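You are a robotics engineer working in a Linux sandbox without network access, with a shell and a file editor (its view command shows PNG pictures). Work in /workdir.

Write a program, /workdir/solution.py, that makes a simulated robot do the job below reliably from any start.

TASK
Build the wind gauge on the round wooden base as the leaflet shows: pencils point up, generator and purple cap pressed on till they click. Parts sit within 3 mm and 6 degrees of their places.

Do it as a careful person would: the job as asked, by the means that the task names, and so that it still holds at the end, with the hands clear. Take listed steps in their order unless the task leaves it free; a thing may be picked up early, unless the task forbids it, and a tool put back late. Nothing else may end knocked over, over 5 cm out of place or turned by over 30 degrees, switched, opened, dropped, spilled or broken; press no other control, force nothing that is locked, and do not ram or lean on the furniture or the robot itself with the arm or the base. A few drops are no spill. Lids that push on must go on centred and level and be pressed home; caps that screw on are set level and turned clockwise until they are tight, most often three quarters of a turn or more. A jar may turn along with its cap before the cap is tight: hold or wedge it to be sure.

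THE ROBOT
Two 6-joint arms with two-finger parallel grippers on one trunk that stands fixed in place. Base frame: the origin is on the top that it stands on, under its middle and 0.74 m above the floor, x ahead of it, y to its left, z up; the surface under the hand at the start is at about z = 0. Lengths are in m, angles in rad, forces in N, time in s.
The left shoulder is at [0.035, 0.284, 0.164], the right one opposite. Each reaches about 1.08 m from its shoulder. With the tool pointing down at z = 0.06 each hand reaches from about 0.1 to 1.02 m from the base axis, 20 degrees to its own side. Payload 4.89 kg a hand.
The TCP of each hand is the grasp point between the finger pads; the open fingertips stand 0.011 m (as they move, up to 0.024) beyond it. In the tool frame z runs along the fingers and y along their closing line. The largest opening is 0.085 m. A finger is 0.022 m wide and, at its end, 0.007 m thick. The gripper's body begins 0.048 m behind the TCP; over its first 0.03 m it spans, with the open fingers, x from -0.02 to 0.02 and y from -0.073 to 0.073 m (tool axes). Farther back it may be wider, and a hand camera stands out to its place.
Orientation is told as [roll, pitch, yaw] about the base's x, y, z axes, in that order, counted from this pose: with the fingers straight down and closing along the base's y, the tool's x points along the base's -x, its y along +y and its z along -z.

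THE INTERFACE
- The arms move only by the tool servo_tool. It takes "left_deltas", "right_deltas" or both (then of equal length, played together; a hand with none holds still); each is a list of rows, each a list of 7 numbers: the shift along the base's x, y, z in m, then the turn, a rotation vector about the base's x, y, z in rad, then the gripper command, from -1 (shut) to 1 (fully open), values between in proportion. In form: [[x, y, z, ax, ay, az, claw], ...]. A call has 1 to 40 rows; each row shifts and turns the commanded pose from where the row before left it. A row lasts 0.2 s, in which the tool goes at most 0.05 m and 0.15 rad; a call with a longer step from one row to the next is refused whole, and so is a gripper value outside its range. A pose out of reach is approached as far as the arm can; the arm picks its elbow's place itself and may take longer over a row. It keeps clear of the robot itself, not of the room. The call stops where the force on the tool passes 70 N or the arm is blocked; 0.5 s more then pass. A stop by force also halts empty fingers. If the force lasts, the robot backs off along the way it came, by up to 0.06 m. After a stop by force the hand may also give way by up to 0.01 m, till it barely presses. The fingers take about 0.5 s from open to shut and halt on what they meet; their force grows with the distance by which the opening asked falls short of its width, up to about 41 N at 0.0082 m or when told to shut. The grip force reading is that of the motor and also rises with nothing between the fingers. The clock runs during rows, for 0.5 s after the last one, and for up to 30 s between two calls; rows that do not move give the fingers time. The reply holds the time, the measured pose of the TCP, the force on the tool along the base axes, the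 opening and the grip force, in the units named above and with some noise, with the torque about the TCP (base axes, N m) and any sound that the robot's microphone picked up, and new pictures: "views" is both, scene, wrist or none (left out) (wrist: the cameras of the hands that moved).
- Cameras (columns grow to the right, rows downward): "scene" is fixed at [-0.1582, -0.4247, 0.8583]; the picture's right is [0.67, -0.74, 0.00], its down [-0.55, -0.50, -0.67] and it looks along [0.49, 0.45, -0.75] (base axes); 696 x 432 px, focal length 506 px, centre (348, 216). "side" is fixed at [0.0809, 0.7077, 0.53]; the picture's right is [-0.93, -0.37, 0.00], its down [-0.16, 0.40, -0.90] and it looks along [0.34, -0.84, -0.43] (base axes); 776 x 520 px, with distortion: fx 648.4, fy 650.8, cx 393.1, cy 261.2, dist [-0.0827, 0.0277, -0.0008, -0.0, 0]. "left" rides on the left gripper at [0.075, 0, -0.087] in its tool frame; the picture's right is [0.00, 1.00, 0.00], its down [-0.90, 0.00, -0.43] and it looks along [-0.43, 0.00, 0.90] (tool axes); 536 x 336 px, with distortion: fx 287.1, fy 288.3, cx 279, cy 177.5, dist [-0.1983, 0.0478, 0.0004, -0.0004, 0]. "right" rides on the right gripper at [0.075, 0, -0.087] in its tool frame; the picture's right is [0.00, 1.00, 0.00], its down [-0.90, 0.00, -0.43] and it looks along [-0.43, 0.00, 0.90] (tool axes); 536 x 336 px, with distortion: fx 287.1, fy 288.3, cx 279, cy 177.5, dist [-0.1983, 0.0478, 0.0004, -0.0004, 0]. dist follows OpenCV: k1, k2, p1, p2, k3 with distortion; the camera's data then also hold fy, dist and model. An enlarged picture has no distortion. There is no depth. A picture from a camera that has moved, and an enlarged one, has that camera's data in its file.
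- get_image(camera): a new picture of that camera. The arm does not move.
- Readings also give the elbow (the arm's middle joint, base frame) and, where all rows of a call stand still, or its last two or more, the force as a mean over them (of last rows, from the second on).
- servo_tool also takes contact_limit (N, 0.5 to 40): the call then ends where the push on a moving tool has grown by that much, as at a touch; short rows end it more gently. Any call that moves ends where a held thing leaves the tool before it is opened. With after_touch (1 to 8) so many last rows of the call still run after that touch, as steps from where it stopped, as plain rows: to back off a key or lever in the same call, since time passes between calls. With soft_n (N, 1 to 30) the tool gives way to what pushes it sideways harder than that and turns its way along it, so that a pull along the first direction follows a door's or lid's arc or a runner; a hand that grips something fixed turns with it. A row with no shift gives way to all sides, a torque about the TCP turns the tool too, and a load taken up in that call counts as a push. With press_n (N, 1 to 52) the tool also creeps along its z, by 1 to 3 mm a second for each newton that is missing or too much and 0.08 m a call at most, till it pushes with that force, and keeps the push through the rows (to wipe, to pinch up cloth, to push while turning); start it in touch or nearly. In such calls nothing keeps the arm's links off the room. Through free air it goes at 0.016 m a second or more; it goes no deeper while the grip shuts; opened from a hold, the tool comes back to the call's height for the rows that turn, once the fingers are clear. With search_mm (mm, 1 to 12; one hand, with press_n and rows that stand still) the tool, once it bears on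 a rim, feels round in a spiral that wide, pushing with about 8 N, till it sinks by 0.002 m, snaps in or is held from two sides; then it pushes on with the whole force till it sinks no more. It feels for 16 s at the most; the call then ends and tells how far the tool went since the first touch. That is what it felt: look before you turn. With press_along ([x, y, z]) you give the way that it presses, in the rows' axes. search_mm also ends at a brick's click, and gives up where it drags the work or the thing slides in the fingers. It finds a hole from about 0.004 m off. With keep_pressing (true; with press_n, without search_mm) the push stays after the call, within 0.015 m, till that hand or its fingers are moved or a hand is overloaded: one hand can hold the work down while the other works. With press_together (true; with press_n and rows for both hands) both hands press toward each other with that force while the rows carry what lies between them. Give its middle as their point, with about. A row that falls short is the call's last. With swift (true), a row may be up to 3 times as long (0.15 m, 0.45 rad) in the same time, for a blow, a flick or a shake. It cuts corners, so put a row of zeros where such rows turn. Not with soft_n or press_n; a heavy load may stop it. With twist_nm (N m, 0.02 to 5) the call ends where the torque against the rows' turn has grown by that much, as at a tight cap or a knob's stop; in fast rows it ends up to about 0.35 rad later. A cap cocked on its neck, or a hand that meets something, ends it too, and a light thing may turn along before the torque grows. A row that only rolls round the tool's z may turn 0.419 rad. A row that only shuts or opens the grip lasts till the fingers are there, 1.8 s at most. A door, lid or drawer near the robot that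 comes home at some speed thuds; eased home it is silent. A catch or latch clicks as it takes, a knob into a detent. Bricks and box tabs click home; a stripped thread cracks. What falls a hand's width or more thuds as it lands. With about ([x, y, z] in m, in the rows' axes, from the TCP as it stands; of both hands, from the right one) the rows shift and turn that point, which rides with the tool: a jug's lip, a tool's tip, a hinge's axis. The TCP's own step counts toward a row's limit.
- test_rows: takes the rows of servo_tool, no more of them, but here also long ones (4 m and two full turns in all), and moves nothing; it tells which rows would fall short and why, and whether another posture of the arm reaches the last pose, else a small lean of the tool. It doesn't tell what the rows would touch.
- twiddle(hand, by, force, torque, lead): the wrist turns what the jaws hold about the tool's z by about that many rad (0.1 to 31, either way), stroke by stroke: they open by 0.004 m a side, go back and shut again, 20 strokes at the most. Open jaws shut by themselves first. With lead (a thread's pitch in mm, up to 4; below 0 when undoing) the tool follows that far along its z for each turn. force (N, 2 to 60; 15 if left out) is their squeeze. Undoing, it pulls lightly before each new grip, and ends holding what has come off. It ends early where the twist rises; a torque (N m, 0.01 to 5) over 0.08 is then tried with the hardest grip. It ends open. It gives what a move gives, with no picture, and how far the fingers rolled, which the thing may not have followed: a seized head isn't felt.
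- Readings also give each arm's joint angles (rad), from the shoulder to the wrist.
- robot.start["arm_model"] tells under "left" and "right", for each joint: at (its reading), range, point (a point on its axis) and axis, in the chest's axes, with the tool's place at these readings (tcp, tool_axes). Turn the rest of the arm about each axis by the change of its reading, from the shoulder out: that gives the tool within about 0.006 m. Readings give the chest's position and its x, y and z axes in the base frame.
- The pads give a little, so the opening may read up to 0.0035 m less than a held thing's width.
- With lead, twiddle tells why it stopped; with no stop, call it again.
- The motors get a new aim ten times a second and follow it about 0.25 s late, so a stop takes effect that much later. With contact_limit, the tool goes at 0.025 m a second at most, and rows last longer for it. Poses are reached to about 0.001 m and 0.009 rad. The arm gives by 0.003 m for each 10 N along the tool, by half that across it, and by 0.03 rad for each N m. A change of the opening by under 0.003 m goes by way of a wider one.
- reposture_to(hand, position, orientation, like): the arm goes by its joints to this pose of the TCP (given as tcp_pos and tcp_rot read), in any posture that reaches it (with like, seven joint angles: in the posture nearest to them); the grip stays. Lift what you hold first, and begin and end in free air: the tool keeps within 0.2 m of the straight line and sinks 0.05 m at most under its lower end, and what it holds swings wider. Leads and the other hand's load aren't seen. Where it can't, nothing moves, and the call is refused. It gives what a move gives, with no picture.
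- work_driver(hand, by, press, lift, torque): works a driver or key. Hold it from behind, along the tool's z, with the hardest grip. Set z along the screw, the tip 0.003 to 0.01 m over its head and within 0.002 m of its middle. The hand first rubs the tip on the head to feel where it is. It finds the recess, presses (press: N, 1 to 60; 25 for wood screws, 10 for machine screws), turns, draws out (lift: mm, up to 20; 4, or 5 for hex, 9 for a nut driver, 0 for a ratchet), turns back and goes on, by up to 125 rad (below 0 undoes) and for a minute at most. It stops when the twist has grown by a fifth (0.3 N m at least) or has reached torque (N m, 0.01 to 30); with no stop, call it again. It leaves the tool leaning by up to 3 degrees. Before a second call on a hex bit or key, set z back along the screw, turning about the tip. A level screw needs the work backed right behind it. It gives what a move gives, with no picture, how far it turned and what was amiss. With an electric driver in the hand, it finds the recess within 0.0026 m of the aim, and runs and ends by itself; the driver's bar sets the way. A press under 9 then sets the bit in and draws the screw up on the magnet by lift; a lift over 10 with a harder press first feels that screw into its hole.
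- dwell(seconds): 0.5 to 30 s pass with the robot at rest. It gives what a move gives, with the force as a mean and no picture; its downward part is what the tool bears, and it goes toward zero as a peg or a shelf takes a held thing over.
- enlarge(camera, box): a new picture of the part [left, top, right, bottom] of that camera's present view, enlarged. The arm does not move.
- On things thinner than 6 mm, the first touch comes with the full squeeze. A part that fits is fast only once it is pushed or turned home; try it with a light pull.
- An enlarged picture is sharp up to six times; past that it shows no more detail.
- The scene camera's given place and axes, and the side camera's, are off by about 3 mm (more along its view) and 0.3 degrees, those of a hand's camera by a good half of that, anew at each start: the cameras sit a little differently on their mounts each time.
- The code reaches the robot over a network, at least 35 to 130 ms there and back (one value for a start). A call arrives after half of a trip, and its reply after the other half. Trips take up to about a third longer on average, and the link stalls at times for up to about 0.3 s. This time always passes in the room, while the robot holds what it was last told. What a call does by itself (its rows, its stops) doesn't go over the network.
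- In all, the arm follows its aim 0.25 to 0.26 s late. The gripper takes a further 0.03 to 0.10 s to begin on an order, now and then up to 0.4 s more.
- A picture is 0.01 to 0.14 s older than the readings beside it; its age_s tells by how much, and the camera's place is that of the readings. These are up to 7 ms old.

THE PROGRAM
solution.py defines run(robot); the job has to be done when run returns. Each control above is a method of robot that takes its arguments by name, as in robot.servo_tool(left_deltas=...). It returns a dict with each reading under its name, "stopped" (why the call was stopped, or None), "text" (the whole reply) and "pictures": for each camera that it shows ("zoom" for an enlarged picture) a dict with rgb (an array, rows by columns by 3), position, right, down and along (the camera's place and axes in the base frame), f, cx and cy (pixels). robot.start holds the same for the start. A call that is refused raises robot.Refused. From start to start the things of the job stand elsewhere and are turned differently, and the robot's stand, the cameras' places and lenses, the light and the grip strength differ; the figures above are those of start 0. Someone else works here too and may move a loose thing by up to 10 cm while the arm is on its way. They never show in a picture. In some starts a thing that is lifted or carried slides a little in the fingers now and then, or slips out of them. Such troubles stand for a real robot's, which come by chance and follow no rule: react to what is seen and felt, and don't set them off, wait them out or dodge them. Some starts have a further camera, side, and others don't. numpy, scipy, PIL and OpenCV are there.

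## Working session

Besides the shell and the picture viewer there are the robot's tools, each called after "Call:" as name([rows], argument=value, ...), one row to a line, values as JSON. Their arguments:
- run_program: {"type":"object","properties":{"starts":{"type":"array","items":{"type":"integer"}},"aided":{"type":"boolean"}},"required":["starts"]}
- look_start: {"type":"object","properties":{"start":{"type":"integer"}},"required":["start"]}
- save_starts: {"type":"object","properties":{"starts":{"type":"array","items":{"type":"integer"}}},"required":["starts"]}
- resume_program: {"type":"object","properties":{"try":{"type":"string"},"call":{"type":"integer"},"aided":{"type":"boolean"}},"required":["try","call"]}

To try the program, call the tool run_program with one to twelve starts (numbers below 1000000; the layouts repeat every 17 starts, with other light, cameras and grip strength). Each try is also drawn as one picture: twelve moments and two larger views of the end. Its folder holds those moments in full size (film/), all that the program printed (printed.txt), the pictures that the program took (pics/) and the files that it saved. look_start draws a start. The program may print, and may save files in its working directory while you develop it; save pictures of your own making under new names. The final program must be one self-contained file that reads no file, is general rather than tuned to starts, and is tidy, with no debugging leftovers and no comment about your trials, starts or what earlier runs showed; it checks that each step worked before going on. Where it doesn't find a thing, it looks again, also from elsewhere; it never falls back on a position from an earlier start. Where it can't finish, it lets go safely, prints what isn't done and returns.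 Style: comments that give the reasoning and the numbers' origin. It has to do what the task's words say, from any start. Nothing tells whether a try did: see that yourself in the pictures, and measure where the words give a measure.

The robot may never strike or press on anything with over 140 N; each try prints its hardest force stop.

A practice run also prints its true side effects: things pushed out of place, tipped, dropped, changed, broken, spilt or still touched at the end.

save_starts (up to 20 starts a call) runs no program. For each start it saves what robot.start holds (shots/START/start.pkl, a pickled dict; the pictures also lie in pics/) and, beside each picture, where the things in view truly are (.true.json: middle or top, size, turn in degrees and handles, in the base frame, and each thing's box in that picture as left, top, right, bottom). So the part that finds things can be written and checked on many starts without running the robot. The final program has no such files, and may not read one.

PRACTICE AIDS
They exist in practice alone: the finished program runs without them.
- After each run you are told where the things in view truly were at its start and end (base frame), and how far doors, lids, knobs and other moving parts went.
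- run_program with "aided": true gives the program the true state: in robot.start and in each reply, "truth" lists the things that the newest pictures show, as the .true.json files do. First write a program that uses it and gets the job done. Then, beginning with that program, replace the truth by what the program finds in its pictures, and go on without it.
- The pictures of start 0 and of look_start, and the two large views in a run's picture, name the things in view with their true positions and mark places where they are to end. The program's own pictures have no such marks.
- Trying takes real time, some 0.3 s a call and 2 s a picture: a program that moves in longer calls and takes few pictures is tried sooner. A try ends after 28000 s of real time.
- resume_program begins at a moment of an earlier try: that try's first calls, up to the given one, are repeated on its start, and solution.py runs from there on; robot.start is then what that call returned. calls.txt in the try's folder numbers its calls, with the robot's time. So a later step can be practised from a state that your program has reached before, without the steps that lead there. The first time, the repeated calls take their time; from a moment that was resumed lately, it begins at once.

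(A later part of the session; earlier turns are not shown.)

```bash
cd /workdir && ls && wc -l src/* dev/* && cat dev/build.sh
```

```text
dev
mont.py
pics
runs
shots
solution.py
src
start0
survey.py
    95 src/10_head.py
   191 src/20_shapes.py
    23 src/30_parts.py
   153 src/40_arms.py
   182 src/45_vision.py
   331 src/50_rig.py
     6 dev/anlog.py
    46 dev/base.py
     4 dev/build.sh
   975 dev/lib.py
    29 dev/meas.py
    14 dev/sheet.py
    33 dev/t_collect.py
  2082 total
#!/bin/bash
# usage: build.sh [dev tail]  -> solution.py ; also lib.py (importable)
cd /workdir; cat src/*.py > dev/lib.py
if [ -n "$1" ]; then cat src/*.py "$@" > solution.py; else cat src/*.py > solution.py; fi
```

```bash
cd /workdir && cat src/10_head.py src/20_shapes.py src/30_parts.py src/40_arms.py
```

```text
"""Build the wind gauge of the leaflet with two arms and their hand cameras.

Every part is modelled as a solid. The program finds the parts by matching the solids' edges
to enlarged pictures, plans each grip and path against a model of the room, measures how a
part sits in the fingers, lowers it into place under force control and then checks by eye
that it is where the leaflet wants it. A step that fails is tried again from a new look.

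Lengths are in metres, except in the outlines of solids, which are in millimetres.
A pose is a 4 x 4 matrix.
"""
import itertools
from functools import cached_property, lru_cache

import cv2
import numpy as np
from scipy.spatial.transform import Rotation

MM = 0.001
DEG = np.pi / 180
X, Y, Z = np.eye(3)
HANDS = ("left", "right")


class Setback(Exception):
    """A step did not work out, but may be tried again."""


# --------------------------------------------------------------------------------------------
# Poses

def frame(rotation=np.eye(3), origin=(0, 0, 0)):
    pose = np.eye(4)
    pose[:3, :3], pose[:3, 3] = rotation, origin
    return pose


def shift(x=0.0, y=0.0, z=0.0):
    return frame(origin=(x, y, z))


def turn(axis, angle=1.0):
    return frame(Rotation.from_rotvec(np.multiply(axis, angle)).as_matrix())


def inverse(pose):
    return frame(pose[:3, :3].T, -pose[:3, :3].T @ pose[:3, 3])


def carry(pose, points):
    return np.asarray(points) @ pose[:3, :3].T + pose[:3, 3]


def length(vectors):
    return np.sqrt(np.einsum("...i,...i", vectors, vectors))


def unit(vectors):
    vectors = np.asarray(vectors, float)
    return vectors / np.maximum(length(vectors), 1e-12)[..., None]


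def angle_between(a, b):
    return np.arccos(np.clip(unit(a) @ unit(b), -1, 1))


def heading(vector):
    return np.arctan2(vector[1], vector[0])


def swing(a, b):
    """The shortest turn that takes direction a to direction b."""
    axis = np.cross(a, b)
    if length(axis) < 1e-9:
        axis = np.cross(a, X if abs(unit(a)[0]) < 0.9 else Y)
    return turn(unit(axis), angle_between(a, b))


def difference(start, end):
    """The shift and the rotation vector, both in the base's axes, from one pose to another."""
    twist = Rotation.from_matrix(end[:3, :3] @ start[:3, :3].T).as_rotvec()
    return np.r_[end[:3, 3] - start[:3, 3], twist]


def moved(pose, step):
    """The pose after a shift, or after a step as difference() gives it."""
    rotation = turn(step[3:])[:3, :3] @ pose[:3, :3] if len(step) == 6 else pose[:3, :3]
    return frame(rotation, pose[:3, 3] + step[:3])


def box_distance(offsets, half):
    """Signed distance to boxes of the given half sizes, from offsets to their middles."""
    beyond = np.abs(offsets) - half
    return length(np.maximum(beyond, 0)) + np.minimum(beyond.max(-1), 0)


# --------------------------------------------------------------------------------------------
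# Solids

def arc(radius, first, last, centre=(0, 0), step=6):
    """Points on a circle between two angles, in degrees."""
    angles = np.linspace(first, last, int(abs(last - first) / step) + 2) * DEG
    return list(np.add(centre, radius * np.c_[np.cos(angles), np.sin(angles)]))


def rectangle(x0, x1, y0, y1):
    return [(x0, y0), (x1, y0), (x1, y1), (x0, y1)]


def repeated(points, times):
    """A piece of outline, repeated round the origin."""
    turns = [turn(Z, 2 * np.pi * i / times)[:2, :2] for i in range(times)]
    return [rotation @ point for rotation in turns for point in points]


class Solid:
    """Outlines swept along z over a span (a prism) or, without a span, round z (as on a lathe).

    An outline runs anticlockwise round the material, so clockwise round a hole.
    """
    CELL = 0.1 * MM     # of the map of depths
    SPACING = 1.0 * MM  # of the points on edges and faces
    SHARP = 20 * DEG    # a lesser bend in an outline is part of a curve

    def __init__(self, outlines, span=None, place=np.eye(4)):
        self.outlines = [np.array(outline, float) * MM for outline in outlines]
        self.span = None if span is None else np.array(span) * MM
        self.place, self.unplace = place, inverse(place)
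        self.map_depths()
        self.sheets, creases = [], []
        for outline in self.outlines:
            creases += self.sweep_outline(outline)
        self.creases = self.placed(*map(np.concatenate, zip(*creases)))

    def placed(self, points, *directions):
        return [carry(self.place, points)] + [d @ self.place[:3, :3].T for d in directions]

    def map_depths(self):
        corners = np.concatenate(self.outlines)
        self.low = corners.min(0) - MM
        mask = np.zeros(np.ceil((corners.max(0) + MM - self.low) / self.CELL).astype(int)[::-1],
                        np.uint8)
        cv2.fillPoly(mask, [np.int32((outline - self.low) / self.CELL * 16)
                            for outline in self.outlines], 1, shift=4)
        if self.span is None:  # the axis is no surface
            axis = max(0, round(-self.low[0] / self.CELL))
            mask[:, :axis] = mask[:, axis + 1:axis + 2]
        self.depths = cv2.distanceTransform(mask, cv2.DIST_L2, 5) * self.CELL

    def depth(self, points):
        """How far the points lie inside the solid; zero outside."""
        local = carry(self.unplace, points)
        if self.span is None:
            a, b = np.hypot(local[..., 0], local[..., 1]), local[..., 2]
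        else:
            a, b = local[..., 0], local[..., 1]
        rows, columns = self.depths.shape
        depth = self.depths[np.clip((b - self.low[1]) / self.CELL + 0.5, 0, rows - 1).astype(int),
                            np.clip((a - self.low[0]) / self.CELL + 0.5, 0, columns - 1).astype(int)]
        if self.span is not None:
            ends = np.minimum(local[..., 2] - self.span[0], self.span[1] - local[..., 2])
            depth = np.clip(ends, 0, depth)
        return depth

    def sweep(self, points, normals, count):
        """Points, normals and the sweep's direction, each as an array [point, station, 3]."""
        a, b, na, nb = (v[:, None] + np.zeros(count) for v in (*points.T, *normals.T))
        if self.span is None:
            angles = (np.arange(count) + 0.5) * 2 * np.pi / count
            cos, sin = np.cos(angles) + 0 * a, np.sin(angles) + 0 * a
            swept = (a * cos, a * sin, b), (na * cos, na * sin, nb), (-sin, cos, 0 * a)
        else:
            heights = self.span[0] + (np.arange(count) + 0.5) / count * np.ptp(self.span)
            swept = (a, b, heights + 0 * a), (na, nb, 0 * a), (0 * a, 0 * a, 1 + 0 * a)
        return [np.stack(v, -1) for v in swept]

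    def sweep_outline(self, outline):
        """Keep the outline's surface; return its creases as points, normals and tangents."""
        sides = np.roll(outline, -1, 0) - outline
        outward = unit(sides[:, ::-1] * (1, -1))
        before = np.roll(outward, 1, 0)
        sharp = np.sum(outward * before, 1) < np.cos(self.SHARP)
        counts = np.ceil(length(sides) / self.SPACING - 0.01).astype(int)
        side = np.repeat(np.arange(len(sides)), counts)
        share = np.concatenate([(np.arange(n) + 0.5) / n for n in counts])
        points, normals = outline[side] + share[:, None] * sides[side], outward[side]
        following = np.roll(side, -1)
        smooth = (following == side) | ~sharp[following]

        def stations(radius):
            way = 2 * np.pi * radius if self.span is None else np.ptp(self.span)
            return int(np.ceil(way / self.SPACING))

        count = max(stations(outline[:, 0].max()), 48 if self.span is None else 1)
        self.sheets.append((*self.placed(*self.sweep(points, normals, count)[:2]), smooth))
        creases = []
        for corner, normal in zip(outline[sharp], unit(outward + before)[sharp]):
            if stations(corner[0]) > 0:
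                creases.append([v[0] for v in self.sweep(corner[None], normal[None],
                                                         stations(corner[0]))])
        for height, facing in zip(() if self.span is None else self.span, (-1, 1)):
            ones = np.ones(len(points))
            creases.append([np.c_[points, height * ones], unit(np.c_[normals, facing * ones]),
                            np.c_[-normals[:, 1], normals[:, 0], 0 * ones]])
        return creases

    def contours(self, eye):
        """Where the curved faces turn away from the eye: points, normals and tangents."""
        found = []
        for points, normals, smooth in self.sheets:
            facing = np.einsum("ijk,ijk->ij", normals, eye - points)
            for axis, allowed in ((0, smooth[:, None]), (1, self.span is None)):
                i, j = np.nonzero((facing * np.roll(facing, -1, axis) < 0) & allowed)
                k, m = (i + 1 - axis) % facing.shape[0], (j + axis) % facing.shape[1]
                share = (facing[i, j] / (facing[i, j] - facing[k, m]))[:, None]
                found.append([v[i, j] + share * (v[k, m] - v[i, j]) for v in (points, normals)])
        points, normals = map(np.concatenate, zip(*found))
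        return points, unit(normals), unit(np.cross(normals, eye - points))

    def surface(self):
        """Points and normals all over the solid."""
        found = [(p.reshape(-1, 3), n.reshape(-1, 3)) for p, n, _ in self.sheets]
        found.append(self.creases[:2])
        if self.span is not None:
            step = round(self.SPACING / self.CELL)
            flat = np.argwhere(self.depths[::step, ::step])[:, ::-1] * self.SPACING + self.low
            for height, facing in zip(self.span, (-1, 1)):
                found.append(self.placed(np.c_[flat, np.full(len(flat), height)],
                                         np.tile(facing * Z, (len(flat), 1))))
        return map(np.concatenate, zip(*found))


class Shape:
    """A union of solids."""

    def __init__(self, *solids):
        self.solids = solids
        points, normals = map(np.concatenate, zip(*(solid.surface() for solid in solids)))
        outside = ~self.holds(points + 0.3 * MM * normals)
        points, normals = points[outside], normals[outside]
        self.low, self.high = points.min(0), points.max(0)
        self.middle, self.half = (self.low + self.high) / 2, (self.high - self.low) / 2
        _, spread = np.unique(np.round(points / (1.5 * MM)), axis=0, return_index=True)
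        self.points, self.normals = points[spread], normals[spread]
        creases = [np.concatenate(v) for v in zip(*(solid.creases for solid in solids))]
        # Where two solids join, a crease of one lies within a face of the other and doesn't show.
        side = np.cross(creases[1], creases[2])
        buried = sum(self.holds(creases[0] + 0.25 * MM * (creases[1] + 2 * sign * side), 0)
                     .astype(int) for sign in (-1, 0, 1))
        self.creases = [v[(buried == 0) | (buried == 2)] for v in creases]

    def holds(self, points, margin=0.15 * MM):
        return np.any([solid.depth(points) > margin for solid in self.solids], 0)

    def hides(self, points, eye):
        """Which of the points the shape hides from the eye, by steps along the lines of sight."""
        ways = unit(eye - points)
        ways[ways == 0] = 1e-12
        ends = (np.stack([self.low, self.high])[:, None] - points) / ways
        enter, leave = np.maximum(ends.min(0).max(1), 0), ends.max(0).min(1)
        counts = np.maximum((leave - enter) / (0.7 * MM), 0).astype(int)
        ray = np.repeat(np.arange(len(points)), counts)
        steps = np.arange(len(ray)) - np.repeat(np.cumsum(counts) - counts, counts) + 0.5
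        samples = points[ray] + (enter[ray] + 0.7 * MM * steps)[:, None] * ways[ray]
        return np.bincount(ray, self.holds(samples), len(points)) > 0

    def edges(self, eye):
        """The edges that show from the eye, as points, normals and tangents."""
        found = [self.creases] + [solid.contours(eye) for solid in self.solids]
        points, normals, tangents = map(np.concatenate, zip(*found))
        shown = length(np.cross(tangents, unit(eye - points))) > 0.35  # not seen end-on
        shown[shown] = ~self.hides((points + 0.1 * MM * normals)[shown], eye)
        return points[shown], normals[shown], tangents[shown]


def lathe(profile, place=np.eye(4)):
    return Solid([profile], None, place)


def prism(outline, z0, z1, place=np.eye(4), holes=()):
    return Solid([outline, *(hole[::-1] for hole in holes)], (z0, z1), place)


def circle(radius, centre=(0, 0)):
    return arc(radius, 0, 360, centre, step=12)[:-1]


# --------------------------------------------------------------------------------------------
# The kit. All sizes were measured in close-ups taken with the hand cameras.

POST_RADIUS = 36  # of the circle on which the three pencils stand
POSTS = repeated([(0, POST_RADIUS)], 3)


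def base_shape():
    socket = [(4.2, 12), (9, 12), (9, 32), (5.5, 32), (4.2, 30)]
    return Shape(lathe([(0, 0), (58, 0), (58, 11), (57, 12), (0, 12)]),
                 *(lathe(socket, shift(*post * MM)) for post in POSTS))


class Thing:
    """A part or a fixture, and where it is believed to be."""

    def __init__(self, name, shape, pose):
        self.name, self.shape, self.pose = name, shape, pose

    def box(self):
        return self.pose @ shift(*self.shape.middle), self.shape.half


# --------------------------------------------------------------------------------------------
# The robot's geometry

TOOL_DOWN = np.diag([-1.0, 1, -1])  # the tool's axes at roll = pitch = yaw = 0
FULL_OPENING = 0.085


def tip_reach(opening):
    """How far the fingertips stand beyond the TCP.

    The fingers swing on links 57.5 mm long; that gives the 11 to 24 mm of the robot's notes.
    """
    return np.sqrt(0.0575 ** 2 - (opening / 2 - 0.0057) ** 2) - 0.033


def gripper_boxes(opening):
    """The hand as boxes (middles, half sizes) in the tool frame, for y >= 0; the pad comes first.

    The sizes are from the robot's notes and from pictures that one hand took of the other.
    """
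    y, z = opening / 2 / MM, tip_reach(opening) / MM
    limits = MM * np.array([
        (-11, 11, y, y + 7, z - 38, z),                    # pad
        (-8, 8, y + 6, y + 14, z - 38, z - 6),             # its backing
        (-15, 15, y, y + 20, z - 48, z - 33),              # knuckle
        (-20, 20, y + 1, y + 34, z - 58, z - 41),          # links
        (-20, 20, y + 1, max(55, y + 34), -50, z - 58),
        (-20, 20, -1, max(68, y + 31), -100, -48),         # palm and cranks
        (-38, 38, -1, 38, -150, -100),                     # body
        (-55, -30, -1, 17, -119, -80),                     # connector
        (63, 101, -1, 16, -115, -80),                      # camera
        (38, 70, -1, 5, -126, -100)])                      # its stalk
    return (limits[:, ::2] + limits[:, 1::2]) / 2, (limits[:, 1::2] - limits[:, ::2]) / 2


def gripper_distance(points, opening):
    """The distance of points in the tool frame to the hand."""
    middles, halves = gripper_boxes(opening)
    folded = np.array(points)
    folded[..., 1] = np.abs(folded[..., 1])
    return box_distance(folded[..., None, :] - middles, halves).min(-1)


@lru_cache(None)
def gripper_points(opening):
    """Points along the edges of the hand's boxes, in the tool frame."""
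    grid = np.array(list(itertools.product(np.linspace(-1, 1, 9), repeat=3)))
    wires = grid[np.sum(np.abs(grid) == 1, 1) >= 2]
    points = np.concatenate([middle + half * wires for middle, half in zip(*gripper_boxes(opening))])
    return np.r_[points, points * (1, -1, 1)]


class Arm:
    """Kinematics of one arm, and a chain of balls that wraps it.

    The lengths are those of robot.start["arm_model"]. The left arm is the mirror image of the
    right one, so all is worked out for a right arm and mirrored. The joint that never moves
    is left out.
    """
    UPPER, FORE, SIDE, WRIST, TOOL = 0.425, 0.392, 0.134, 0.1, 0.242
    # Within the joints' ranges; the fifth keeps 22 degrees from where the wrist's axes line up.
    LIMITS = np.array([(-2.8, 2.8), (-1.5, 1.8), (0.3, 2.8), (-1.0, 4.6), (0.38, 2.76), (-3.0, 3.0)])
    HAND_BALLS = np.array([(0, 0, -0.242, 0.044), (0, 0, -0.27, 0.042), (0, 0, -0.205, 0.042),
                           (0, 0, -0.165, 0.042), (0, 0, -0.122, 0.044), (-0.04, 0, -0.1, 0.028),
                           (0.083, 0, -0.098, 0.025), (0, 0.04, -0.07, 0.035),
                           (0, -0.04, -0.07, 0.035), (0, 0.025, -0.03, 0.03),
                           (0, -0.025, -0.03, 0.03), (0, 0.018, 0.006, 0.022),
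                           (0, -0.018, 0.006, 0.022)])
    LINK_BALLS, SHOULDER_BALLS = 31, 3
    COLUMN = slice(0, 4)          # the balls of the base, which stay put
    INNER = slice(0, 14)          # base, shoulder and upper arm
    FOREARM = slice(18, 25)
    OUTER = slice(26, None)       # wrist and hand
    HAND = slice(-9, None)

    def __init__(self, start, hand):
        self.base = np.add(start["arm_model"][hand]["point"][0], start["chest position"])
        self.mirror = np.array([1, -1 if hand == "left" else 1, 1])

    def joints(self, poses):
        """The joint angles for tool poses, elbow up; NaN where there are none within limits."""
        poses = np.reshape(poses, (-1, 4, 4))
        axes = poses[:, :3, :3] * self.mirror * self.mirror[:, None]
        wrist = (poses[:, :3, 3] - self.base) * self.mirror - self.TOOL * axes[:, :, 2]
        with np.errstate(invalid="ignore"):
            radius = np.hypot(wrist[:, 0], wrist[:, 1])
            pan = np.arctan2(wrist[:, 1], wrist[:, 0]) - np.arcsin(self.SIDE / radius)
            rest = Rotation.from_rotvec(np.nan_to_num(-pan)[:, None] * Z).as_matrix() @ axes @ TOOL_DOWN
            pitch = np.arctan2(rest[:, 0, 2], rest[:, 2, 2])
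            ahead = np.sqrt(radius ** 2 - self.SIDE ** 2) - self.WRIST * np.cos(pitch)
            up = wrist[:, 2] + self.WRIST * np.sin(pitch)
            elbow = np.arccos((ahead ** 2 + up ** 2 - self.UPPER ** 2 - self.FORE ** 2)
                              / (2 * self.UPPER * self.FORE))
            lift = np.arctan2(ahead, up) - np.arctan2(self.FORE * np.sin(elbow),
                                                      self.UPPER + self.FORE * np.cos(elbow))
            joints = np.c_[pan, lift, elbow, lift + elbow - pitch,
                           np.arccos(np.clip(-rest[:, 1, 2], -1, 1)),
                           -np.arctan2(rest[:, 1, 0], rest[:, 1, 1])]
        joints[~np.all((joints > self.LIMITS[:, 0]) & (joints < self.LIMITS[:, 1]), 1)] = np.nan
        return joints

    def skeleton(self, joints):
        """Tool poses; and elbow, first wrist joint, the link after it and the arm plane's normal."""
        pan, lift, elbow, bend, tilt, roll = np.reshape(joints, (-1, 6)).T
        pitch = lift + elbow - bend
        ahead = np.c_[np.cos(pan), np.sin(pan), 0 * pan]
        side = np.cross(Z, ahead) * self.mirror

        def link(angle):
            return (np.sin(angle)[:, None] * ahead + np.cos(angle)[:, None] * Z) * self.mirror

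        middle = self.base + self.UPPER * link(lift)
        wrist = middle + self.FORE * link(lift + elbow)
        onward = link(pitch + np.pi / 2)
        axes = (Rotation.from_rotvec(pan[:, None] * Z)
                * Rotation.from_euler("YXZ", np.c_[pitch, np.pi / 2 - tilt, -roll])).as_matrix()
        poses = np.tile(np.eye(4), (len(pan), 1, 1))
        poses[:, :3, :3] = axes @ TOOL_DOWN * self.mirror * self.mirror[:, None]
        poses[:, :3, 3] = wrist + self.SIDE * side + self.WRIST * onward + self.TOOL * poses[:, :3, 2]
        return poses, middle, wrist, onward, side

    def tool(self, joints):
        return self.skeleton(joints)[0]

    def balls(self, joints):
        """Centres [posture, ball, 3] and radii of the balls round the arm."""
        poses, elbow, wrist, onward, side = self.skeleton(joints)
        base = self.base + 0 * side
        chain = [(base - 0.13 * Z, 0.078)] + [(base + z * Z, 0.068) for z in (-0.07, -0.02, 0.025)]
        chain += [(base + s * side, 0.066) for s in (0.06, 0.11, 0.155)]
        chain += [(base + 0.138 * side + s * (elbow - base), 0.06 if s < 0.2 else 0.054)
                  for s in np.arange(1, 8) / 8]
        chain += [(elbow + s * side, 0.066) for s in (0.155, 0.1, 0.05, 0.007)]
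        chain += [(elbow + 0.007 * side + s * (wrist - elbow), 0.047) for s in np.arange(1, 8) / 8]
        chain += [(wrist + s * side, 0.045) for s in (-0.015, 0.03, 0.08, 0.134)]
        chain += [(wrist + self.SIDE * side + s * onward, 0.044) for s in (-0.022, 0.05)]
        hand = np.einsum("nij,kj->nki", poses[:, :3, :3], self.HAND_BALLS[:, :3]) + poses[:, None, :3, 3]
        centres, radii = zip(*chain)
        return np.concatenate([np.stack(centres, 1), hand], 1), np.r_[radii, self.HAND_BALLS[:, 3]]

    def own_clearance(self, centres, radii):
        """How far wrist and hand keep from the rest of their own arm."""
        pairs = (self.OUTER, self.INNER), (self.HAND, self.FOREARM)
        return np.min([ball_gap((centres[:, a], radii[a]), (centres[:, b], radii[b]))
                       for a, b in pairs], 0)


def ball_gap(one, other):
    """The least gap between two sets of balls, for each posture."""
    apart = length(one[0][:, :, None] - other[0][:, None])
    return (apart - one[1][:, None] - other[1]).min((1, 2))
```

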